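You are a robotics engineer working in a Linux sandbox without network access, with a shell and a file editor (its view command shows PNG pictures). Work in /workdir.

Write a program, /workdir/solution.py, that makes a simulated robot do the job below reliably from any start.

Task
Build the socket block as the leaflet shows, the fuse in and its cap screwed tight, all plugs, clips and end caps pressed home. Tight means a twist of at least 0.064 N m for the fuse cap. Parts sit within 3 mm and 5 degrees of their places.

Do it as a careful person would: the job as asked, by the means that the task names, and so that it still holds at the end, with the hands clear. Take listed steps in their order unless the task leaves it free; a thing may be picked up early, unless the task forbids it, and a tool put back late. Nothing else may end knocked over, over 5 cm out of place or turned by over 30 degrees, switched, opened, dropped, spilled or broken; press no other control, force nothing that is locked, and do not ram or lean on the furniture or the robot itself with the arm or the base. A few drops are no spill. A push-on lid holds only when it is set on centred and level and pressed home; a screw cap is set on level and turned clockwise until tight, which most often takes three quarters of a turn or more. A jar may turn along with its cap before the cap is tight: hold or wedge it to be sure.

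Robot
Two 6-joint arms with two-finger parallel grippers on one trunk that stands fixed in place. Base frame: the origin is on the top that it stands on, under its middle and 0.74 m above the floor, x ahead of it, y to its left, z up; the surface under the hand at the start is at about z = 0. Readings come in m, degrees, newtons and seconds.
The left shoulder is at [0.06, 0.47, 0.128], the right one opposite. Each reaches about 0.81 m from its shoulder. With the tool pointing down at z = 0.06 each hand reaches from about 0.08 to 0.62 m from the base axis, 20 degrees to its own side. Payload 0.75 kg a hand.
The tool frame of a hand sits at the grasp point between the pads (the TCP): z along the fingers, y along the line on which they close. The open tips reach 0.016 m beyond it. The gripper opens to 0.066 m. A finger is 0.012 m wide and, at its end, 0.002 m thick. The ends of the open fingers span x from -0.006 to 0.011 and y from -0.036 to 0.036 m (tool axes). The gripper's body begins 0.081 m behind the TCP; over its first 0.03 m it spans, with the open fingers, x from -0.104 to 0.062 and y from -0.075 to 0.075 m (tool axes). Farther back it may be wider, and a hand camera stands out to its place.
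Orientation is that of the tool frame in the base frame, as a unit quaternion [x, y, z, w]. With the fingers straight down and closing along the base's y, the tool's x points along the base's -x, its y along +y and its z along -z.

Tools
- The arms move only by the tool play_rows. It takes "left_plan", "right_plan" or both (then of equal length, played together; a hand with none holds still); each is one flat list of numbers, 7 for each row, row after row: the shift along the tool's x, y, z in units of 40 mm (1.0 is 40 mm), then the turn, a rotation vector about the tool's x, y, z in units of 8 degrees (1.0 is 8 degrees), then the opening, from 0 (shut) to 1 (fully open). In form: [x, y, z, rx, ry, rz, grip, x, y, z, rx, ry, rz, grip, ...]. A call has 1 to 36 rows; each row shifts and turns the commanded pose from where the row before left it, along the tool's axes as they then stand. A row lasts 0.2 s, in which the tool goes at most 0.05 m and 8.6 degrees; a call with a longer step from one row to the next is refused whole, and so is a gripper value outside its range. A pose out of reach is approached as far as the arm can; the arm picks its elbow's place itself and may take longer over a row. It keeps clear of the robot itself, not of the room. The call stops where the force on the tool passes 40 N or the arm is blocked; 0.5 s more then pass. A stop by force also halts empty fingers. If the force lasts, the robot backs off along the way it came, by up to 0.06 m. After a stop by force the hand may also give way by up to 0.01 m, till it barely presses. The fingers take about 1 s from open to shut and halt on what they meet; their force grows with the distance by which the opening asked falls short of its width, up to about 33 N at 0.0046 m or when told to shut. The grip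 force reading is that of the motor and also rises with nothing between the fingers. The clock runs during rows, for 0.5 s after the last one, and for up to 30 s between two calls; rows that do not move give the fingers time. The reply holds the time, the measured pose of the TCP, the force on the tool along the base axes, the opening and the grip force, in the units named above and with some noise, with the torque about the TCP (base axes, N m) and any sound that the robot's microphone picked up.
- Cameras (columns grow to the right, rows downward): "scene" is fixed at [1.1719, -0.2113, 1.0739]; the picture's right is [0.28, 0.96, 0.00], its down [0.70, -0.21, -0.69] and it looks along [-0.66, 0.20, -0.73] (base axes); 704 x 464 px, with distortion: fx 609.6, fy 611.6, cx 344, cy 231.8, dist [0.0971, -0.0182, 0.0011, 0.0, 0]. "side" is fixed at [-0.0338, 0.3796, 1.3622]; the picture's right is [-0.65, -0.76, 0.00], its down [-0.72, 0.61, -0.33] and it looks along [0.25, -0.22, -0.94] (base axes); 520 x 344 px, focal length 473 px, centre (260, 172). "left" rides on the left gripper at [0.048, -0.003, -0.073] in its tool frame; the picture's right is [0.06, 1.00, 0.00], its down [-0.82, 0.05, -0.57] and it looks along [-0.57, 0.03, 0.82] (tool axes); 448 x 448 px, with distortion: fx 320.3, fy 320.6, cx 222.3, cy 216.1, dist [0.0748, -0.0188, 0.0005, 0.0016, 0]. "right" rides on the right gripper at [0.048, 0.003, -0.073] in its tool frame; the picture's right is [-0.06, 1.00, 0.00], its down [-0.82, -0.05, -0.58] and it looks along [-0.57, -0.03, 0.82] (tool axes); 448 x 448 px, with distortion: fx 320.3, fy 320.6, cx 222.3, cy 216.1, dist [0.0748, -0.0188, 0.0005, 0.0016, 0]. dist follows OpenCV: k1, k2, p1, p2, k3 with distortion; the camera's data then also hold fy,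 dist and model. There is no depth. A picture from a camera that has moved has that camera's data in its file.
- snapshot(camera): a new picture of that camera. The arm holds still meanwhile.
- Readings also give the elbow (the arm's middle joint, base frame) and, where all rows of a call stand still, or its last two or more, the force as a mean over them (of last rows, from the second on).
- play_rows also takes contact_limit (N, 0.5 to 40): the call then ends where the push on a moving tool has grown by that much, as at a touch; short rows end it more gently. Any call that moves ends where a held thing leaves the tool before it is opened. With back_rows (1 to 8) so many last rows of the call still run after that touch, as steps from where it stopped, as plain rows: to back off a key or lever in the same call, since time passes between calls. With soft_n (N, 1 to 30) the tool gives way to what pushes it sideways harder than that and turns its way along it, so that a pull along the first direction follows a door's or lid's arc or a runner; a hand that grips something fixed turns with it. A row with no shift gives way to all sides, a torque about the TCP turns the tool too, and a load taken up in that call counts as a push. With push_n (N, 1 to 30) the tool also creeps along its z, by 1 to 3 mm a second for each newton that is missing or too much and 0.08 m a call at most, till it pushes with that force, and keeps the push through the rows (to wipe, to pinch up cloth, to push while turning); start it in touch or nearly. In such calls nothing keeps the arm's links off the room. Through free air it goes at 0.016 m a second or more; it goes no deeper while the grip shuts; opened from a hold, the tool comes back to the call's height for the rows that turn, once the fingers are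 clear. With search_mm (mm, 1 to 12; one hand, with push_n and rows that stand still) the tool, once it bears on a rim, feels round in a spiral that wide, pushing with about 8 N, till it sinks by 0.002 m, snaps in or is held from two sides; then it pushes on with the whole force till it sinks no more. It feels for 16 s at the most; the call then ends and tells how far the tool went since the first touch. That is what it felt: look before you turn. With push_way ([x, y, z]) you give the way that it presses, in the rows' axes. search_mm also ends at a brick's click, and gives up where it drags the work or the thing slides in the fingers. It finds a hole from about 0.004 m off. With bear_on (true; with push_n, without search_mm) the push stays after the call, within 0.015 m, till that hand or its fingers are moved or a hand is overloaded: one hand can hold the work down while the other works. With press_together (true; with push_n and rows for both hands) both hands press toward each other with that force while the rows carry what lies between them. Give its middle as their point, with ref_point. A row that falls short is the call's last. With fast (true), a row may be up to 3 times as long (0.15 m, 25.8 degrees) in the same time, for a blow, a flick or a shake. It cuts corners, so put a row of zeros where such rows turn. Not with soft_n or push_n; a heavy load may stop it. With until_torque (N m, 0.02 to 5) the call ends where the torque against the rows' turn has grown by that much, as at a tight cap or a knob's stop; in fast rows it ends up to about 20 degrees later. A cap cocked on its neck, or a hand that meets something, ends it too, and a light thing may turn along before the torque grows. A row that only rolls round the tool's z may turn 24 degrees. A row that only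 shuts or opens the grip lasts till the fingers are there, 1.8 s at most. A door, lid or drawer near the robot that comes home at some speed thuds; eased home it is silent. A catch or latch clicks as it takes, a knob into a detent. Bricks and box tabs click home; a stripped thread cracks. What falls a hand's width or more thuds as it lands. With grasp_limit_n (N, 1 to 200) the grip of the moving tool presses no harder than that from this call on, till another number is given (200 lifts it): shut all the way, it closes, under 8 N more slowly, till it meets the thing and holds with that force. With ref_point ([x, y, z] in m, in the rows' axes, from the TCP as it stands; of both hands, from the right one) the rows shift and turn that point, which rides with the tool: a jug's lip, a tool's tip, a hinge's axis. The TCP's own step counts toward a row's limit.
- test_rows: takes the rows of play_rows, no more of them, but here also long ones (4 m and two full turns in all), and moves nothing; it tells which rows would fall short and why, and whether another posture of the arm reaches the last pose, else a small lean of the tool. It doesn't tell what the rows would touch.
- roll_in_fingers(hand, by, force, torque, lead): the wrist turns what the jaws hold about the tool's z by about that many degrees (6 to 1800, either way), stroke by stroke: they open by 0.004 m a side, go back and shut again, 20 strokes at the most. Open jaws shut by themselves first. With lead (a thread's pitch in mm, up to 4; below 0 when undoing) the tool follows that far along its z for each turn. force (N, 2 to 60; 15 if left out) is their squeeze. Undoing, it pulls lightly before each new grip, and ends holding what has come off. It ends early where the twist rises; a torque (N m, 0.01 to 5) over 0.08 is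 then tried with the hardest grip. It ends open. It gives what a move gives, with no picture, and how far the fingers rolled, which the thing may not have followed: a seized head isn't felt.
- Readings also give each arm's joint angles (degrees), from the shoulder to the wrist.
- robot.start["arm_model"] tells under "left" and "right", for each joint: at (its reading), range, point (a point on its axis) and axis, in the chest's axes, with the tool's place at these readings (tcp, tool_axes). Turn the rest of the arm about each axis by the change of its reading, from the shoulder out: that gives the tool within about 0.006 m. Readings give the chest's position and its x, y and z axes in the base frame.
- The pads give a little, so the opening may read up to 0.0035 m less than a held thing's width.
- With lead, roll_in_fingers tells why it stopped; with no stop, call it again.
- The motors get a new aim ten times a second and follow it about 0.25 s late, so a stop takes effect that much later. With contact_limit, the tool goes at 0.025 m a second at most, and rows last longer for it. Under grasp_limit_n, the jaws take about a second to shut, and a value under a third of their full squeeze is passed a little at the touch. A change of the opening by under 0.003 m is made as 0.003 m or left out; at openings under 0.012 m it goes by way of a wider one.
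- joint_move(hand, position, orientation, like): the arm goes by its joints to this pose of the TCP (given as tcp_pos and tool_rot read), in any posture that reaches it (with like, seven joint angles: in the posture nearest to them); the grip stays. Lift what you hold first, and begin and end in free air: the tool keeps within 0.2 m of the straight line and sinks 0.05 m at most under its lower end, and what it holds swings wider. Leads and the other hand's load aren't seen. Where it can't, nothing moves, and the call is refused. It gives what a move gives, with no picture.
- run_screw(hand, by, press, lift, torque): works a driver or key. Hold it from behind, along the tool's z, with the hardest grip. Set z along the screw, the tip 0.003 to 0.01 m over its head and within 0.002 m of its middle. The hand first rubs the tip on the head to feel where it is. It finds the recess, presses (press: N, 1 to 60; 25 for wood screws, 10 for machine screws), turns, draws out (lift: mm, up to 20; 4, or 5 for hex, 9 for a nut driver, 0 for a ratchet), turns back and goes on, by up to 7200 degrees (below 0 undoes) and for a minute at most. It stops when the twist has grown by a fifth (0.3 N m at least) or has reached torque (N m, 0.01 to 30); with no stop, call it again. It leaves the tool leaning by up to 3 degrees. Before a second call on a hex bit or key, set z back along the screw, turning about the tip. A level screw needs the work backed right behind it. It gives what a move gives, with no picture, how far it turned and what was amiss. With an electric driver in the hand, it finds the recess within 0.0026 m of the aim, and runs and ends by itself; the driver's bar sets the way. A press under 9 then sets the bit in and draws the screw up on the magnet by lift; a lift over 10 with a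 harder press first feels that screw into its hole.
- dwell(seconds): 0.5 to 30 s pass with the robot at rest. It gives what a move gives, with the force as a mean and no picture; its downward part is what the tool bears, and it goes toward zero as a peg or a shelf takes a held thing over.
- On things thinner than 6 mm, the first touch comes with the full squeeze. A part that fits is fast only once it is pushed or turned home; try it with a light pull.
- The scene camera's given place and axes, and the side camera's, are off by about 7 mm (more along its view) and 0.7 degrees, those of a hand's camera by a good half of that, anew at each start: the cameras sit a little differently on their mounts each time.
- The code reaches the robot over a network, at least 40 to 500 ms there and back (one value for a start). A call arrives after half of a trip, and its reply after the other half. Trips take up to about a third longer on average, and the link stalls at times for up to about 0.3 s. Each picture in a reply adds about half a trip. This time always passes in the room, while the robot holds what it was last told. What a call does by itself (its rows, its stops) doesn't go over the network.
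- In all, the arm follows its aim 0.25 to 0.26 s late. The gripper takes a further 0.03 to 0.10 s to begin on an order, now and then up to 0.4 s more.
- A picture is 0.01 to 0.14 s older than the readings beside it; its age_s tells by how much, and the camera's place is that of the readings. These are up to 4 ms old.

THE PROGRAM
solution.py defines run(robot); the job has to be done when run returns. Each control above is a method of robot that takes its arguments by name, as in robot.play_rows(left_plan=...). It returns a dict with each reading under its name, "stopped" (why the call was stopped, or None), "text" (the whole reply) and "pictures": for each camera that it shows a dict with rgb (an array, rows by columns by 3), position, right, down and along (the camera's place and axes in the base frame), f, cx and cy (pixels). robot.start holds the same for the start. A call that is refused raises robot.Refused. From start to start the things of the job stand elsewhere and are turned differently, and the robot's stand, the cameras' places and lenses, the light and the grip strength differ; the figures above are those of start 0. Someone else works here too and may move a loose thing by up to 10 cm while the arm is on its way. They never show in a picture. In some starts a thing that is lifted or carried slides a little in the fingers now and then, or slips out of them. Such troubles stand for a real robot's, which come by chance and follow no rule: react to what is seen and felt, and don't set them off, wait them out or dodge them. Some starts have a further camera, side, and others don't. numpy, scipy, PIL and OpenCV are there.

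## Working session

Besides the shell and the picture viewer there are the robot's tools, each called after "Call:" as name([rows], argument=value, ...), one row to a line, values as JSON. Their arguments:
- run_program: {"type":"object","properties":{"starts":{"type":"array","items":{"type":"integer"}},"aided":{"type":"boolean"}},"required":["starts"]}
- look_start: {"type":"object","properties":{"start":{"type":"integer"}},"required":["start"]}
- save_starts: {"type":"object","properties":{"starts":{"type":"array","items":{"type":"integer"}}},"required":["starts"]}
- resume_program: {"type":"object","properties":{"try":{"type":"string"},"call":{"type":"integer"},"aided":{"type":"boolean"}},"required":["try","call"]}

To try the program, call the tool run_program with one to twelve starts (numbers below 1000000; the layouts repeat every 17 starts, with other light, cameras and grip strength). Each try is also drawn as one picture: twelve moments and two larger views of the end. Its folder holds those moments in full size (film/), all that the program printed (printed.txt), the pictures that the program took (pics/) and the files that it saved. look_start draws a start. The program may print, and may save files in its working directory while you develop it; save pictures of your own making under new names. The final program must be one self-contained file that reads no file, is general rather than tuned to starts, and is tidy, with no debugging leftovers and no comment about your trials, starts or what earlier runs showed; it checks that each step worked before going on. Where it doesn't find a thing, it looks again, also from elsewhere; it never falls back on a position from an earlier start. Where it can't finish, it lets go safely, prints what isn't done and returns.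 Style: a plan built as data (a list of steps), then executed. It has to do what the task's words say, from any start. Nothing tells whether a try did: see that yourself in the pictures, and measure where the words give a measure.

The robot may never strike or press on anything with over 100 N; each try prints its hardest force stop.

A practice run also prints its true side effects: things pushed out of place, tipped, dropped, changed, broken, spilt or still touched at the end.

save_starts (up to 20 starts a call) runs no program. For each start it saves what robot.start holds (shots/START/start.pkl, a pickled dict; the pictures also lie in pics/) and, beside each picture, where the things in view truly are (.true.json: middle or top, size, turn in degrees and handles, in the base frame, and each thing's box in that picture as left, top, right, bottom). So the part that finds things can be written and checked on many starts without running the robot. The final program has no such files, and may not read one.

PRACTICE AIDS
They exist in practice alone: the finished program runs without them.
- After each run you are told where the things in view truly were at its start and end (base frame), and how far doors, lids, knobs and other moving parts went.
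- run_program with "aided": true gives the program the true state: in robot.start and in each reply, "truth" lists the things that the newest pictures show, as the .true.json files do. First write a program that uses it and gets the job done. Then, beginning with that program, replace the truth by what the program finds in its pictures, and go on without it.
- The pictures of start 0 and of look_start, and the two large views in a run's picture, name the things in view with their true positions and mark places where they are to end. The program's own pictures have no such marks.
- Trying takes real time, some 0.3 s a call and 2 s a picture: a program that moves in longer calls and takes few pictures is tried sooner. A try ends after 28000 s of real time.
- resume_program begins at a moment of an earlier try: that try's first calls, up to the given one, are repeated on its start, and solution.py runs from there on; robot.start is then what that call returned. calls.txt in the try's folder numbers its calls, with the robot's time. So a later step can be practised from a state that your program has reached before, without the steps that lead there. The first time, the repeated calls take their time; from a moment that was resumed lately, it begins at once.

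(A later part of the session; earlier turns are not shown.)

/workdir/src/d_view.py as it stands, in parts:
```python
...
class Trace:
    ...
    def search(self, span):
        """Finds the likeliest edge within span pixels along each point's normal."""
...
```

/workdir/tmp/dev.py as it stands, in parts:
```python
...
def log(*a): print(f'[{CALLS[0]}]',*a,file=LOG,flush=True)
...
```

View /workdir/tmp/a.png

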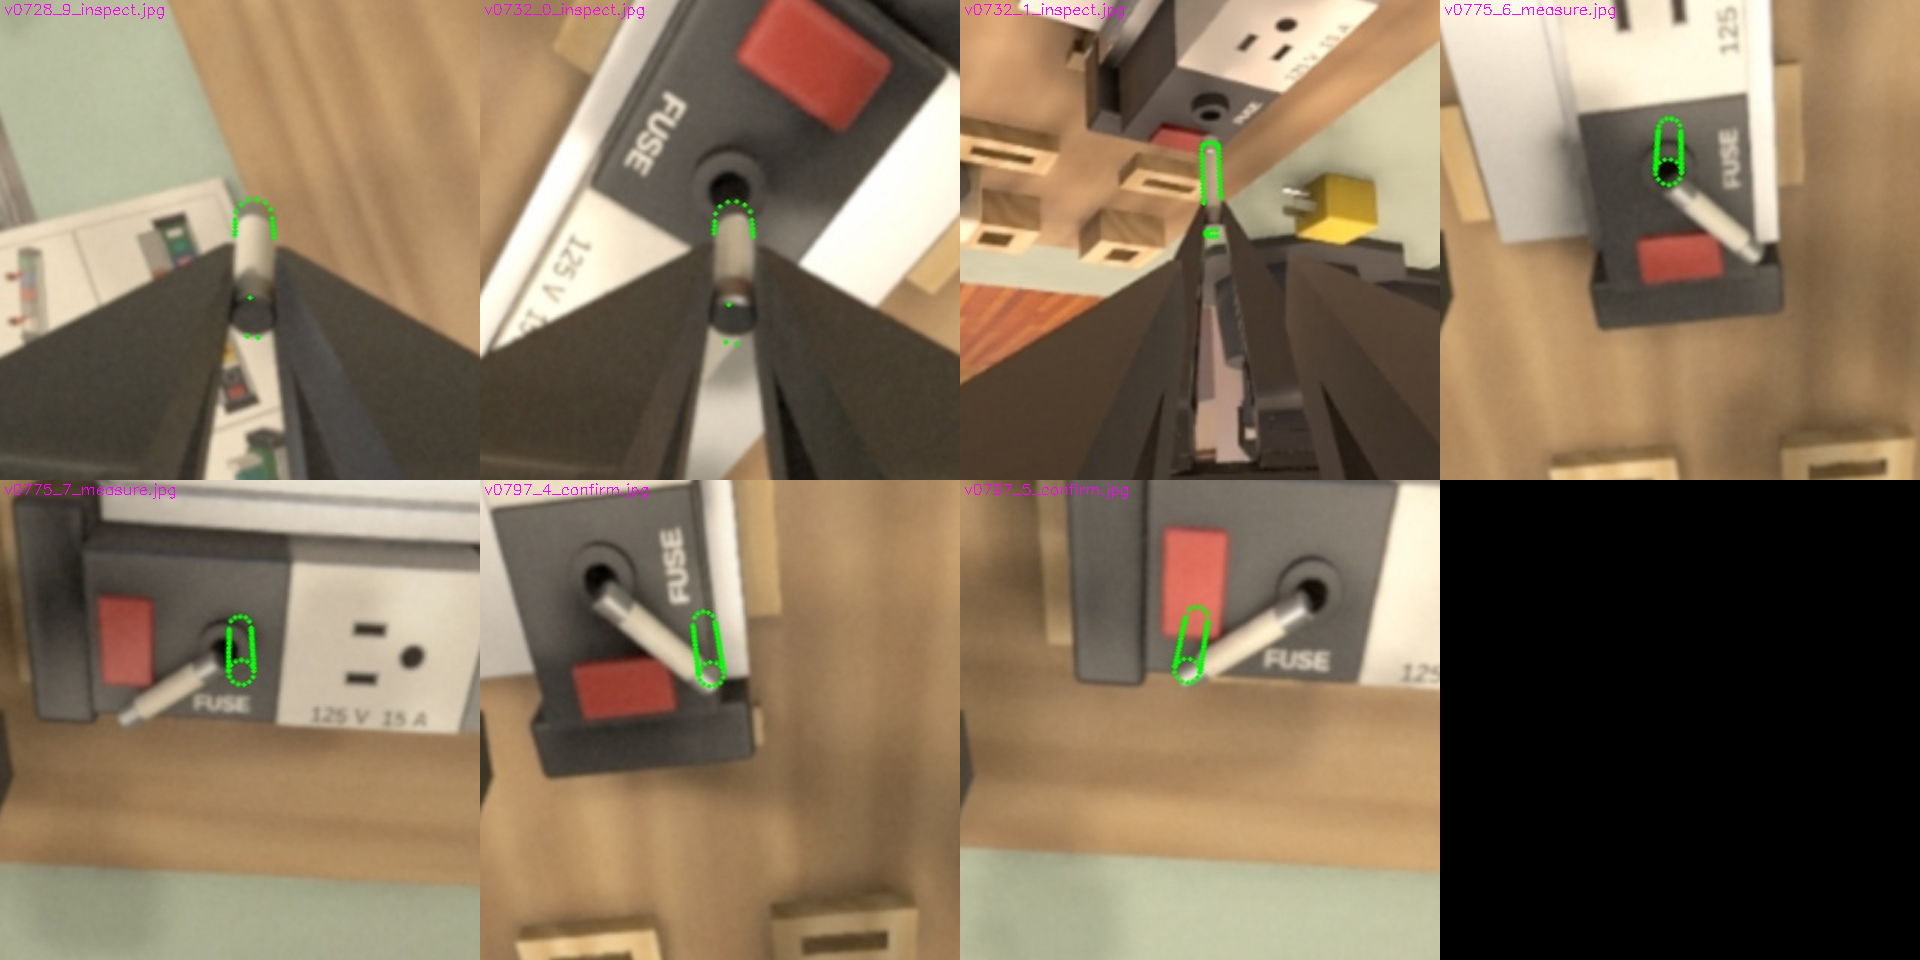

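```bash
cd /workdir; cat src/g_find.py
```

```text
# ---------------------------------------------------------------- finding parts

# A tint is (log red/green, log blue/green, log brightness) in a picture that is balanced on the board's wood.
# A colour runs through three tints, from shade to glare, with a spread in hue and one in brightness.
COLOURS = {
    "table": ((-0.1, -0.12, 4.8), (-0.1, -0.11, 5.1), (-0.1, -0.11, 5.25), 0.03, 0.12),
    "board": ((0.24, -0.31, 4.5), (0.23, -0.32, 4.84), (0.22, -0.32, 4.95), 0.03, 0.12),
    "pine": ((0.27, -0.49, 4.12), (0.19, -0.39, 5.08), (0.13, -0.28, 5.3), 0.03, 0.12),
    "metal": ((0.03, -0.05, 4.7), (0, 0, 5.4), (-0.06, 0.09, 5.66), 0.03, 0.12),
    "seam": ((-0.1, -0.11, 4.9), (0.2, -0.3, 4.8), (0.02, -0.04, 5.3), 0.04, 0.25),
    "black": ((0.19, -0.24, 3.56), (0, 0, 4.17), (0.02, -0.02, 4.54), 0.035, 0.2),
    "grey": ((0.07, -0.09, 4.14), (0.02, -0.04, 4.7), (-0.01, 0, 5.12), 0.03, 0.12),
    "white": ((0.08, -0.12, 4.86), (0.01, -0.04, 5.4), (-0.02, 0, 5.55), 0.03, 0.12),
    "cream": ((0.11, -0.24, 4.71), (0.04, -0.14, 5.35), (0.02, -0.1, 5.45), 0.03, 0.2),
    "red": ((1.01, -0.38, 4.04), (0.89, -0.11, 4.8), (0.35, -0.05, 5.11), 0.05, 0.15),
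    "blue": ((-0.16, 0.28, 3.99), (-0.42, 0.43, 4.77), (-0.09, 0.18, 5.05), 0.035, 0.17),
    "green": ((-0.38, -0.49, 3.94), (-0.48, -0.36, 4.74), (-0.17, -0.17, 5.1), 0.04, 0.13),
    "yellow": ((0.22, -1.58, 4.69), (0.17, -1.12, 4.96), (0.14, -0.7, 5.16), 0.035, 0.25),
    "orange": ((0.74, -1.17, 3.86), (0.54, -0.65, 4.49), (0.42, -0.43, 4.9), 0.045, 0.3),
    "purple": ((0.31, 0.18, 4.2), (0.35, 0.52, 4.3), (0.24, 0.47, 4.9), 0.035, 0.16),
    "pink": ((0.56, 0, 4.5), (0.6, 0.13, 4.75), (0.42, 0.16, 5.3), 0.035, 0.14),
    "teal": ((-0.8, -0.08, 4.2), (-0.7, 0, 4.8), (-0.35, -0.01, 5.05), 0.04, 0.16),
}
GROUNDS = ("table", "board", "pine", "metal", "seam")
SEAM, CLUTTER = 4, 5
BINS = np.array([(-1.5, 0.03, 100), (-1.8, 0.03, 90), (2.8, 0.14, 21)])


def tints(rgb):
    rgb = rgb + 8
    return np.log(np.stack([rgb[..., 0] / rgb[..., 1], rgb[..., 2] / rgb[..., 1], rgb.mean(-1)], -1))


@functools.lru_cache(maxsize=None)
def density(colour):
    """How likely each bin is for a colour."""
    grid = np.stack(np.meshgrid(*(lo + step * (np.arange(n) + 0.5) for lo, step, n in BINS), indexing="ij"), -1).reshape(-1, 3)
    shade, plain, glare, hue, brightness = COLOURS[colour]
    sigmas, total = np.array([hue, hue, brightness]), 0
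    for mean in [*np.linspace(shade, plain, 5), *np.linspace(plain, glare, 5)]:
        d2 = (((grid - mean) / sigmas) ** 2).sum(1)
        total = total + (1 + d2 / 8) ** -5.5 + 0.015 * (1 + d2 / 48) ** -5.5
    return (0.1 * total / sigmas.prod()).astype(np.float32)


@functools.lru_cache(maxsize=None)
def evidence_table(colour):
    """From -1 to 1 for each ground and bin: how much a pixel speaks for a part of this colour."""
    own = density(colour)
    rest = 0.15 * np.max([density(c) for c in COLOURS if c != colour and c not in GROUNDS], axis=0) + 1.0
    table, board, pine, metal, seam = (density(ground) for ground in GROUNDS)
    rows = []
    for behind in (table, board + 0.1 * pine, pine + 0.1 * board, metal, seam + 0.3 * (table + board + pine)):
        rows.append((own - 2 * behind - 0.4 * rest) / (own + 2 * behind + rest))
    return np.array(rows + [np.minimum(rows[0], 0.2) * 0.5])


def silhouette(view, solid, mask, value):
    """Paints a solid's outline into the mask."""
    points = solid.points
    if norm(solid.hi - solid.lo) > 120:
        points = np.concatenate([np.linspace(a, b, 12) for a, b in itertools.combinations(points, 2)])
    pixels, depth = view.project(points)
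    pixels = pixels[depth > 12]
    if len(pixels) > 2:
        cv2.fillConvexPoly(mask, cv2.convexHull(np.round(np.clip(pixels, -2000, 2000) * 4).astype(np.int32)), value, cv2.LINE_8, 2)


def paint(view, rail, clutter, white):
    """Notes for each pixel what lies behind it on the bare bench, and its balanced colour; returns the balance."""
    ground = np.full((view.height, view.width), CLUTTER, np.uint8)
    for kind, solids in ((0, [TABLE]), (1, BOARD.solids[:1]), (2, BOARD.solids[1:]), (3, [s.at(rail) for s in RAIL.solids]), (CLUTTER, clutter)):
        for solid in solids:
            silhouette(view, solid, ground, kind)
    sample = view.image[::4, ::4][((ground == 1) & (view.free > 0))[::4, ::4]]
    if len(sample):
        ratios = np.log((sample[:, :2] + 8) / (sample[:, 1:] + 8))
        sample = sample[((ratios > 0.03) & (ratios < 0.7)).all(1)]
    if len(sample) > 60:
        wood = np.median(sample, axis=0)
        share = 1.0 if white is None else len(sample) / (len(sample) + 1500)
        white = wood if white is None else wood ** share * white ** (1 - share)
    if white is not None:
        index = np.clip((tints(view.image * np.float32((150, 118, 84) / white)) - BINS[:, 0]) / BINS[:, 1], 0, BINS[:, 2] - 1).astype(int)
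        view.bins = np.ravel_multi_index(tuple(np.moveaxis(index, -1, 0)), tuple(BINS[:, 2].astype(int))).astype(np.int32)
    view.ground = np.where((cv2.morphologyEx(ground, cv2.MORPH_GRADIENT, np.ones((3, 3))) > 0) & (ground != CLUTTER), SEAM, ground)
    return white


class Evidence:
    """What a view says of one colour, leaving out what known bodies explain."""

    def __init__(self, view, colour, known=()):
        self.view = view
        self.open = view.free.copy()
        for shape, T in (*known, *view.blockers):
            for solid in shape.solids:
                silhouette(view, solid.at(T), self.open, 0)
        raw = evidence_table(colour)[view.ground, view.bins]
        self.map = np.where(self.open > 0, raw, 0).astype(np.float32)
        self.outline = copy.copy(view)
        self.outline.image = cv2.GaussianBlur(np.repeat(100 * (1 + raw[:, :, None]), 3, 2).astype(np.float32), (0, 0), 1.0)

    def seen(self, point, radius):
        """The share of a ball round the point that the picture shows."""
        ring = point + radius * np.array([(0, 0, 0), (1, 0, 0), (-1, 0, 0), (0, 1, 0), (0, -1, 0)]) @ self.view.pose[:3, :3].T
        pixels, depth = self.view.project(ring)
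        return float((self.view.shows(pixels) & (depth > 30)).mean())

    def cover(self, shape, T):
        """The sum of evidence within the body's outline, and the outline's area, in square millimetres."""
        mask = np.zeros(self.map.shape, np.uint8)
        for solid in shape.solids:
            silhouette(self.view, solid.at(T), mask, 1)
        scale = (self.view.project(T[:3, 3])[1] / self.view.f[0]) ** 2
        return scale * float(self.map[mask > 0].sum()), scale * float((mask & self.open).sum())


SEARCH = np.stack(np.meshgrid(np.arange(-280, 330, 4.0), np.arange(-540, 552, 4.0), (8, 18, 30, 46, 75), indexing="ij"), -1)


def likely_spots(kind, evidences, count):
    """Places where several pictures agree on the part's colour, the strongest first."""
    total, weight = np.zeros(SEARCH.shape[:3], np.float32), np.zeros(SEARCH.shape[:3], np.float32)
    radius = 0.5 * np.sort(kind.half)[:2].mean()
    for e in evidences:
        if "search" not in e.view.cache:
            pixels, depth = e.view.project(SEARCH)
            index = np.flatnonzero(e.view.shows(pixels) & (depth > 50) & (depth < 480))
            e.view.cache["search"] = index, pixels.reshape(-1, 2)[index].astype(np.float32), float(np.median(np.r_[depth.ravel()[index], 300]))
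        index, pixels, depth = e.view.cache["search"]
        if len(index):
            blurred = cv2.GaussianBlur(np.dstack([e.map, e.open.astype(np.float32)]), (0, 0), radius * e.view.f[0] / depth)
            values = e.view.sample(pixels, blurred)
            total.ravel()[index] += values[:, 0]
            weight.ravel()[index] += values[:, 1]
    merit = total / (weight + 1.0)
    flat, spots = merit.max(2), []
    for _ in range(count):
        i, j = np.unravel_index(flat.argmax(), flat.shape)
        if flat[i, j] < -0.05 + 0.15 * bool(spots):
            break
        spots.append(SEARCH[i, j, merit[i, j].argmax()])
        cv2.circle(flat, (int(j), int(i)), int((kind.half.max() + 8) / 4), -1, -1)
    return spots


def clearest(evidences, point, radius, count):
    """The pictures that show a place best, from differing sides."""
    rated = [(e.seen(point, radius) ** 2 / norm(e.view.pose[:3, 3] - point), e, unit(e.view.pose[:3, 3] - point)) for e in evidences]
    rated, chosen = [r for r in rated if r[0] > 0.3 / 600], []
    while rated and len(chosen) < count:
        best = max(rated, key=lambda r: r[0] * min([1] + [0.3 + 2 * norm(r[2] - c[2]) for c in chosen]))
        chosen.append(best)
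        rated = [r for r in rated if r is not best]
    return [c[1] for c in chosen]


@functools.lru_cache(maxsize=None)
def box_attitudes():
    """Orientations of a box that differ in outline, and which of them lie flat on a face."""
    ups = [(EX, True), (EY, True), (EZ, True)]
    for k in np.arange(40) + 0.5:
        z, a = k / 40, np.pi * (k * 0.618 % 1)
        ups.append((np.array([np.sqrt(1 - z * z) * np.cos(a), np.sqrt(1 - z * z) * np.sin(a), z]), False))
    for (a, b), tilt in itertools.product(itertools.permutations(np.eye(3), 2), (14, 30)):
        ups.append((np.cos(np.radians(tilt)) * a + np.sin(np.radians(tilt)) * b, False))
    found = [(rot(EZ, yaw) @ axes(up, (0.3, 0.5, 0.8)).T, flat) for up, flat in ups for yaw in (range(0, 180, 10) if flat else range(0, 360, 20))]
    return np.array([f[0] for f in found]), np.array([f[1] for f in found])


def rough_poses(kind, evidences, spot, count):
    """Poses of the part's body near a spot whose outlines best cover its colour in the pictures."""
    turns, flat = box_attitudes()
    pitch = max(1.2, norm(kind.half) / 11)
    inner, outer = int(norm(kind.half) / pitch) + 1, 9
    cells = pitch * np.array(list(itertools.product(range(-inner, inner + 1), repeat=2)), np.float32)
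    offsets = pitch * np.array(list(itertools.product(range(-5, 6), range(-5, 6), range(-5, 6))))
    total = np.zeros((len(turns), len(offsets)), np.float32)
    for e in evidences:
        frame = axes(spot - e.view.pose[:3, 3], EY)
        line = pitch * np.arange(-inner - outer, inner + outer + 1)
        plane = spot + line[:, None, None] * frame[:, 0] + line[None, :, None] * frame[:, 1]
        pixels, depth = e.view.project(plane)
        patch = e.view.sample(pixels, cv2.GaussianBlur(e.map, (0, 0), 0.4 * pitch * e.view.f[0] / depth.mean()))
        windows = np.lib.stride_tricks.sliding_window_view(patch, (2 * inner + 1,) * 2).reshape(-1, len(cells))
        edges = (frame.T @ turns)[:, :2] * kind.half
        normals = np.stack([-edges[:, 1], edges[:, 0]], -1)
        widths = np.abs(normals @ edges).sum(2) + 1e-6
        inside = (np.abs((normals / widths[:, :, None]).astype(np.float32) @ cells.T) <= 1).all(1)
        i, j = np.clip(np.round(offsets @ frame[:, :2] / pitch).astype(int) + outer, 0, 2 * outer).T
        total += (inside.astype(np.float32) @ windows.T)[:, i * (2 * outer + 1) + j]
    lowest = spot[2] + offsets[:, 2] - (np.abs(turns[:, 2]) @ kind.half)[:, None]
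    total = np.where(lowest > -pitch, total * np.where(flat, 1.04, 1.0)[:, None], -np.inf)
    merits, poses = total.max(1), []
    for k in np.argsort(-merits)[:150]:
        boxy = turns[k] * kind.half ** 2 @ turns[k].T
        if all(norm(boxy - other) > 0.12 * norm(kind.half) ** 2 * max(np.ptp(kind.half) / kind.half.max(), 0.1) for other, _ in poses):
            poses.append((boxy, pose(turns[k], spot + offsets[total[k].argmax()])))
        if len(poses) == count:
            break
    return [T for _, T in poses]


LOOSE, FLAT = spread(5, 5, 5, 10, 10, 10), spread(5, 5, 0.1, 0.1, 0.1, 10)
SURE = 10


def mark_contrast(kind, T, view, blockers):
    """How much brighter the bright points of the part's mark are than the dark ones, or 0 where they do not show."""
    points, eye = apply(T, kind.mark.reshape(-1, 3)), view.pose[:3, 3]
    pixels = view.project(points)[0]
    facing = unit(eye - points[0]) @ T[:3, 2] * np.sign(kind.mark[0, 0, 2])
    if facing < 0.3 or not view.shows(pixels).all() or hidden(points, eye, blockers).any():
        return 0.0
    mark, opposite = view.sample(pixels).reshape(2, -1).mean(1) + 8
    return float(np.clip(np.log(mark / opposite), -0.3, 0.3))


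class Sighting:
    """A pose of a part, fitted to pictures and rated by them."""

    def __init__(self, kind, T, evidences, blockers, spans=(3, 2), cov=LOOSE):
        self.kind, self.node = kind, Node(T, cov)
        self.traces = fit([(e.view, Node(e.view.pose), kind.shape, self.node) for e in evidences], spans, blockers)
        self.T = self.node.T
        covers = np.array([e.cover(kind.shape, self.T) for e in evidences])
        self.fill = 0.4 if kind.colour == "metal" else covers[:, 0].sum() / max(covers[:, 1].sum(), 1)
        self.edges = self.node.share
        self.quality = self.fill + 2 * self.edges
        self.merit = self.node.support - 0.4 * self.node.expected + 0.04 * covers[:, 0].sum()
        if kind.mark is not None:
            self.merit += 60 * sum(mark_contrast(kind, self.T, e.view, blockers) for e in evidences)


def outlined(kind, T, evidences, blockers):
    """The pose at which the part's body best follows the border of its colour."""
    node = Node(T, LOOSE)
    fit([(e.outline, Node(e.view.pose), kind.hull, node) for e in evidences], (6, 4, 3), blockers)
    return node


def resting(kind, T):
    """The pose at which the part lies flat on the board or the table, if that is near T."""
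    k = np.abs(T[2, :3]).argmax()
    up = T[:3, k] * np.sign(T[2, k])
    level = min((0.0, BOARD_TOP), key=lambda z: abs(z + kind.half[k] - T[2, 3]))
    if angle_between(up, EZ) < 12 and abs(level + kind.half[k] - T[2, 3]) < 4:
        return pose(rotv(unit(np.cross(up, EZ)) * angle_between(up, EZ)) @ T[:3, :3], (*T[:2, 3], level + kind.half[k]))
    return None


def refined(kind, T, evidences, blockers, spans=(3, 2)):
    """A sighting near T; one that lies flat is preferred where it explains the pictures as well."""
    free = Sighting(kind, T, evidences, blockers, spans)
    flat = resting(kind, free.T)
    if flat is not None:
        flat = Sighting(kind, flat, evidences, blockers, spans, FLAT)
        if flat.merit > free.merit - 0.03 * free.node.expected:
            return flat
    return free


def weigh(kind, merits):
    """The best of the ways round that a part may lie, and its lead over each way as counted from it."""
    best, ways = int(np.argmax(merits)), kind.lookalikes
    others = [next((m for m, S in zip(merits, ways) if kind.agree(ways[best] @ R, S)), -np.inf) for R in ways]
    return best, np.minimum(merits[best] - np.array(others), 2 * SURE)


def is_sure(leads):
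    return np.min(leads[1:], initial=np.inf) >= SURE


def identify(kind, T, evidences, blockers, leads=0):
    """The likeliest way round that the part lies in this place, given the leads of T over the other ways so far."""
    tries = [Sighting(kind, T @ pose(R), evidences, blockers, (4, 3) if np.abs(np.abs(R) @ kind.half - kind.half).max() > 1 else (3,))
             if not kind.stands or R[2, 2] > 0 or abs(T[2, 2]) < 0.8 else None for R in kind.lookalikes]
    best, leads = weigh(kind, np.array([s.merit if s else -np.inf for s in tries]) - leads)
    found = refined(kind, tries[best].T, evidences, blockers)
    found.leads = leads
    return found


def examine(kind, evidences, spot, blockers):
    """The best sighting of a part near a spot."""
    chosen = clearest(evidences, spot, norm(kind.half), 5)
    if len(chosen) < 2:
        return None
    nodes = [outlined(kind, T, chosen, blockers) for T in rough_poses(kind, chosen, spot, 4)]
    best = max(nodes, key=lambda n: sum(e.cover(kind.hull, n.T)[0] for e in chosen) * (0.5 + n.share))
    return identify(kind, best.T, chosen, blockers)


def search(kind, views, known, near=None):
    """The best sighting of a part that is none of the known bodies, or None."""
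    evidences = [Evidence(view, kind.colour, known) for view in views]
    best = None
    for spot in likely_spots(kind, evidences, 4):
        found = examine(kind, evidences, spot, [*known, (BOARD, np.eye(4))])
        if found and (best is None or found.quality > best.quality):
            best = found
        if best and best.quality > 2.1:
            break
    return best
```

```bash
cd /workdir; grep -a "measure fuse \[" runs/024_start*/log.txt | sed -E 's/ +/ /g' | cut -c1-110; python3 - <<'E'
import cv2,glob,numpy as np,re
ims=[]
for d in sorted(glob.glob('/workdir/runs/024_start*')):
    c=re.search(r'\[(\d+)\] measure fuse \[',open(d+'/log.txt',errors='ignore').read())[1]
    for f in sorted(glob.glob(f'{d}/v{int(c):04d}_*measure*'))[:2]:
        im=cv2.imread(f)[150:250,283:383]; im=cv2.resize(im,(240,240),interpolation=cv2.INTER_CUBIC); cv2.putText(im,d.split('_')[-1],(4,14),0,0.5,(255,0,255),1); ims.append(im)
while len(ims)%8: ims.append(ims[0]*0)
cv2.imwrite('/workdir/tmp/a.png',np.vstack([np.hstack(ims[i:i+8]) for i in range(0,len(ims),8)]))
E
ls runs/024_start1/pics | sed -n 1,6p; ls runs/024_start1/pics | wc -l; sed -n '/^class View/,/^class Trace/p' src/d_view.py | head -70
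```

```text
runs/024_start1/log.txt:[840] measure fuse [ 0.58 0.23 -0.32 -0.09 0.19 -0. ] edges 0.91/20 at [ 0.47 116.13 5
runs/024_start12/log.txt:[759] measure fuse [-0.08 0.66 -0.47 -0.37 -0.03 0. ] edges 0.85/20 at [ -0.93 116.81
runs/024_start14/log.txt:[1100] measure fuse [-0.28 1.02 -0.24 -0.41 -0.18 -0. ] edges 0.85/20 at [ -0.97 116.
runs/024_start15/log.txt:[1063] measure fuse [ 0.4 0.32 -0.1 -0.26 0.1 0. ] edges 0.84/20 at [ 0.83 116.31 57.
runs/024_start2/log.txt:[1489] measure fuse [ 0.65 1.43 -0.77 0.79 0.26 0. ] edges 0.90/20 at [ 0.27 116.83 57
runs/024_start4/log.txt:[844] measure fuse [-0.41 0.16 -0.5 -0.16 -0.26 -0. ] edges 0.83/20 at [ -1.14 116.3 5
runs/024_start6/log.txt:[894] measure fuse [-0.5 0.81 -0.4 -0.23 -0.03 0. ] edges 0.90/20 at [ -1.1 116.65 57.
runs/024_start9/log.txt:[775] measure fuse [-0.35 -3.54 0.01 0.49 -0.17 -0. ] edges 0.64/21 at [ -0.93 112.59 
000_left.json
000_left.png
000_right.json
000_right.png
000_scene.json
000_scene.png
1022
class View:
    """One picture, its lens, and the best estimate of its camera's pose."""

    def __init__(self, picture):
        self.image = cv2.GaussianBlur(np.asarray(picture["rgb"]).astype(np.float32), (0, 0), 0.6)
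        self.height, self.width = self.image.shape[:2]
        self.f = np.array([picture["f"], picture.get("fy", picture["f"])], float)
        self.centre = np.array([picture["cx"], picture["cy"]], float)
        self.dist = np.array(picture.get("dist", np.zeros(5)), float)
        u, _, vt = np.linalg.svd(np.c_[picture["right"], picture["down"], picture["along"]])
        self.read = pose(u @ vt, 1000 * np.array(picture["position"], float))
        self.pose = self.read
        self.free = np.zeros((self.height, self.width), np.uint8)
        self.free[3:-3, 3:-3] = 1
        self.cache, self.blockers = {}, []

    def project(self, points, camera=None):
        """Pixels and depths of points."""
        camera = self.pose if camera is None else camera
        local = (points - camera[:3, 3]) @ camera[:3, :3]
        depth = np.maximum(local[..., 2], 1.0)
        x, y = local[..., 0] / depth, local[..., 1] / depth
        k1, k2, p1, p2 = self.dist[:4]
        r2 = np.minimum(x * x + y * y, 1.5)
        k = 1 + r2 * (k1 + k2 * r2)
        xy = np.clip(x * y, -1, 1)
        u = x * k + 2 * p1 * xy + p2 * (r2 + 2 * np.minimum(x * x, 1.5))
        v = y * k + 2 * p2 * xy + p1 * (r2 + 2 * np.minimum(y * y, 1.5))
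        return np.stack([u, v], -1) * self.f + self.centre, depth

    def rays(self, pixels):
        K = np.array([[self.f[0], 0, self.centre[0]], [0, self.f[1], self.centre[1]], [0, 0, 1]])
        flat = cv2.undistortPoints(np.asarray(pixels, float).reshape(-1, 1, 2), K, self.dist)[:, 0]
        return np.c_[flat, np.ones(len(flat))] @ self.pose[:3, :3].T

    def at_height(self, pixels, z):
        d = self.rays(pixels)
        return self.pose[:3, 3] + d * ((z - self.pose[2, 3]) / np.minimum(d[:, 2], -1e-3))[:, None]

    def shows(self, pixels):
        """Which pixels lie in the picture and clear of the fingers."""
        u = np.clip(np.round(pixels[..., 0]), 0, self.width - 1).astype(int)
        v = np.clip(np.round(pixels[..., 1]), 0, self.height - 1).astype(int)
        return self.free[v, u] > 0

    def mask_fingers(self, mount, width):
        outline = np.array([(8, 0, 16), (8, 2, 16), (13.6, 14, -12), (15, 80, -12), (-40, 80, -50), (-27.5, 7, -55), (-1.9, 0, 16)])
        for side in (-1, 1):
            points = (outline + (0, width / 2, 0)) * (1, side, 1)
            dense = np.concatenate([np.linspace(a, b, 8) for a, b in zip(points, np.roll(points, -1, 0))])
            polygon = np.round(self.project(dense, mount)[0]).astype(np.int32)
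            cv2.fillPoly(self.free, [polygon], 0)
            cv2.polylines(self.free, [polygon], True, 0, 7)

    def sample(self, pixels, image=None):
        pixels = np.asarray(pixels, np.float32)
        flat = pixels.reshape(-1, 2)
        rows = -(-len(flat) // 512)
        padded = np.zeros((rows * 512, 2), np.float32)
        padded[:len(flat)] = flat
        out = cv2.remap(self.image if image is None else image, padded.reshape(rows, 512, 2), None,
                        cv2.INTER_LINEAR, borderMode=cv2.BORDER_REPLICATE)
        return out.reshape(rows * 512, -1)[:len(flat)].reshape(pixels.shape[:-1] + out.shape[2:])


class Trace:
```

View /workdir/tmp/a.png

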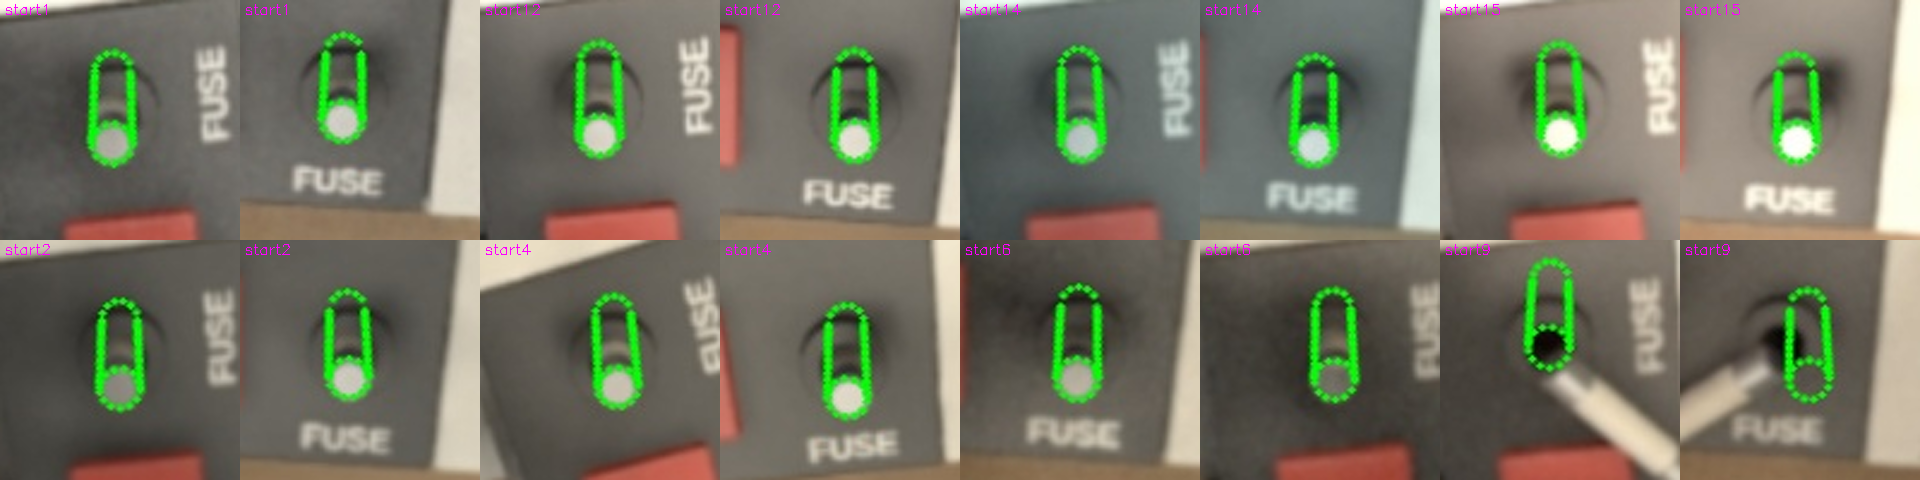

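```bash
cd /workdir; wc -l src/*; cat src/a_geom.py
```

```text
   184 src/a_geom.py
   155 src/b_shape.py
   204 src/c_models.py
   236 src/d_view.py
   112 src/e_calib.py
   206 src/f_arm.py
   307 src/g_find.py
   234 src/h_cell.py
   232 src/i_grasp.py
   297 src/j_hands.py
   463 src/k_job.py
  2630 total
"""Builds the socket block of the leaflet with two soft arms and their hand cameras.

Lengths are in millimetres and angles in degrees unless a name says otherwise. Poses are 4x4 matrices.
The world frame is tied to the wooden board: its origin lies on the table under the middle of the rail, its y
runs along the rail to the left.
"""
import collections
import contextlib
import copy
import functools
import itertools
import re

import cv2
import numpy as np
from scipy.spatial import ConvexHull
from scipy.spatial.transform import Rotation

HANDS = ("left", "right")
EX, EY, EZ = np.eye(3)


# ---------------------------------------------------------------- poses

def rot(axis, degrees):
    return rotv(unit(np.asarray(axis, float)) * degrees)


def rotv(vector):
    """Rotation matrix of a rotation vector in degrees."""
    return cv2.Rodrigues(np.radians(np.asarray(vector, float)))[0]


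def logv(R):
    return np.degrees(Rotation.from_matrix(R[:3, :3]).as_rotvec())


def unit(v):
    return v / (np.linalg.norm(v, axis=-1, keepdims=True) + 1e-12)


def norm(v):
    return float(np.linalg.norm(v))


def pose(R=None, p=(0, 0, 0)):
    T = np.eye(4)
    if R is not None:
        T[:3, :3] = R[:3, :3]
    T[:3, 3] = p
    return T


def shift(x=0.0, y=0.0, z=0.0):
    return pose(None, (x, y, z))


def turn(axis, degrees):
    return pose(rot(axis, degrees))


def inv(T):
    return np.linalg.inv(T)


def apply(T, points):
    """The points carried by a pose, or by each of a stack of poses."""
    offset = T[:3, 3] if T.ndim == 2 else T[..., None, :3, 3]
    return np.asarray(points, float) @ np.swapaxes(T[..., :3, :3], -1, -2) + offset


def moved(T, step):
    """T shifted by step[:3] and turned about its own origin by step[3:], both in the outer frame's axes."""
    R = rotv(step[3:]) @ T[:3, :3] if len(step) > 3 else T
    return pose(R, T[:3, 3] + step[:3])


def gap(A, B):
    """The step that moves B onto A."""
    return np.r_[A[:3, 3] - B[:3, 3], logv(A[:3, :3] @ B[:3, :3].T)]


def axes(z, y):
    """The rotation with this z axis whose y axis is nearest to y."""
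    z = unit(np.asarray(z, float))
    x = unit(np.cross(y, z))
    return np.c_[x, np.cross(z, x), z]


def wrap(degrees, period=360.0):
    return (degrees + period / 2) % period - period / 2


def heading(v):
    return float(np.degrees(np.arctan2(v[1], v[0])))


def angle_between(a, b):
    return float(np.degrees(np.arccos(np.clip(unit(a) @ unit(b), -1, 1))))


DOWN = axes(-EZ, EY)


def spins(axis, degrees):
    """Rotation matrices about one coordinate axis, for an array of angles."""
    c, s = np.cos(np.radians(degrees)), np.sin(np.radians(degrees))
    i, j = (axis + 1) % 3, (axis + 2) % 3
    R = np.zeros(np.shape(degrees) + (3, 3))
    R[..., axis, axis] = 1
    R[..., i, i], R[..., i, j], R[..., j, i], R[..., j, j] = c, -s, s, c
    return R


def between(A, B, share):
    return moved(A, share * gap(B, A))


class Chain:
    """Kinematics of one arm: waist, shoulder, elbow, forearm roll, wrist pitch and wrist roll.

    Poses are in the base frame; all methods take stacks of poses or of joint angles as well.
    """
    AXES = (2, 1, 1, 0, 1, 0)
    TOOL = np.array([[0, 0, 1], [0, 1, 0], [-1, 0, 0]], float)

    def __init__(self, model, chest):
        used = [0, 1, 3, 4, 5, 6]
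        points = apply(chest, 1000 * np.array(model["point"], float)[used])
        tool = chest @ pose(np.array(model["tool_axes"], float).T, 1000 * np.array(model["tcp"], float))
        self.shoulder = points[1]
        self.links = (0, norm(points[2] - points[1]), norm(points[4] - points[2]), 0, 0, norm(tool[:3, 3] - points[4]))
        rest = self.inverse(tool)
        signs = np.sign((self.forward(rest)[2] * (np.array(model["axis"], float)[used] @ chest[:3, :3].T)).sum(1))
        travel = (np.array(model["range"], float) - np.array(model["at"], float)[:, None])[used]
        self.limits = np.sort(rest[:, None] + signs[:, None] * travel, axis=1)

    def forward(self, q):
        """The tool's pose, and the joints' points and axes."""
        R, p = np.eye(3), np.broadcast_to(self.shoulder, q.shape[:-1] + (3,))
        points, directions = [], []
        for j, (axis, length) in enumerate(zip(self.AXES, self.links)):
            R = R @ spins(axis, q[..., j])
            points.append(p)
            directions.append(R[..., axis])
            p = p + length * R[..., 0]
        T = np.zeros(q.shape[:-1] + (4, 4))
        T[..., :3, :3], T[..., :3, 3], T[..., 3, 3] = R @ self.TOOL, p, 1
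        return T, np.stack(points, -2), np.stack(directions, -2)

    def inverse(self, T):
        """Joint angles with the elbow up; NaN where the pose is out of reach."""
        upper, fore = self.links[1:3]
        w = T[..., :3, 3] - self.links[5] * T[..., :3, 2] - self.shoulder
        d = np.linalg.norm(w, axis=-1)
        cosine = (d * d - upper * upper - fore * fore) / (2 * upper * fore)
        bend = np.arccos(np.where(np.abs(cosine) < 1, cosine, np.nan))
        lift = np.arcsin(w[..., 2] / d) + np.arctan2(fore * np.sin(bend), upper + fore * np.cos(bend))
        waist, lift, bend = np.degrees([np.arctan2(w[..., 1], w[..., 0]), lift, bend])
        R = np.swapaxes(spins(2, waist) @ spins(1, bend - lift), -1, -2) @ T[..., :3, :3] @ self.TOOL.T
        wrist = np.degrees([np.arctan2(R[..., 1, 0], -R[..., 2, 0]), np.arccos(np.clip(R[..., 0, 0], -1, 1)),
                            np.arctan2(R[..., 0, 1], R[..., 0, 2])])
        return np.stack([waist, -lift, bend, *wrist], -1)

    def allows(self, q):
        """Whether the gripper's ends stay out of the room round the shoulder, which the robot does not let them into."""
        ends = apply(self.forward(q)[0], [(0, -75, -95), (0, 75, -95)]) - self.shoulder
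        return ((np.hypot(ends[..., 0], ends[..., 1]) > 96) | (ends[..., 2] > 110)).all(-1)

    def jacobian(self, q):
        """The tool's step per degree of each joint."""
        T, points, directions = self.forward(q)
        return np.r_[np.radians(np.cross(directions, T[:3, 3] - points)).T, directions.T]

    def loads(self, q):
        """The torque of the arm's own weight on each joint, roughly, in N m."""
        T, points, directions = self.forward(q)
        masses = ((2, 0.8, (points[..., 1, :] + points[..., 2, :]) / 2), (3, 0.7, (points[..., 2, :] + points[..., 4, :]) / 2),
                  (5, 0.9, T[..., :3, 3] - 130 * T[..., :3, 2]))
        out = np.zeros(q.shape)
        for joints, mass, centre in masses:
            lever = (centre[..., None, :] - points[..., :joints, :]) / 1000
            out[..., :joints] += mass * 9.81 * (np.cross(lever, -EZ) * directions[..., :joints, :]).sum(-1)
        return out
```

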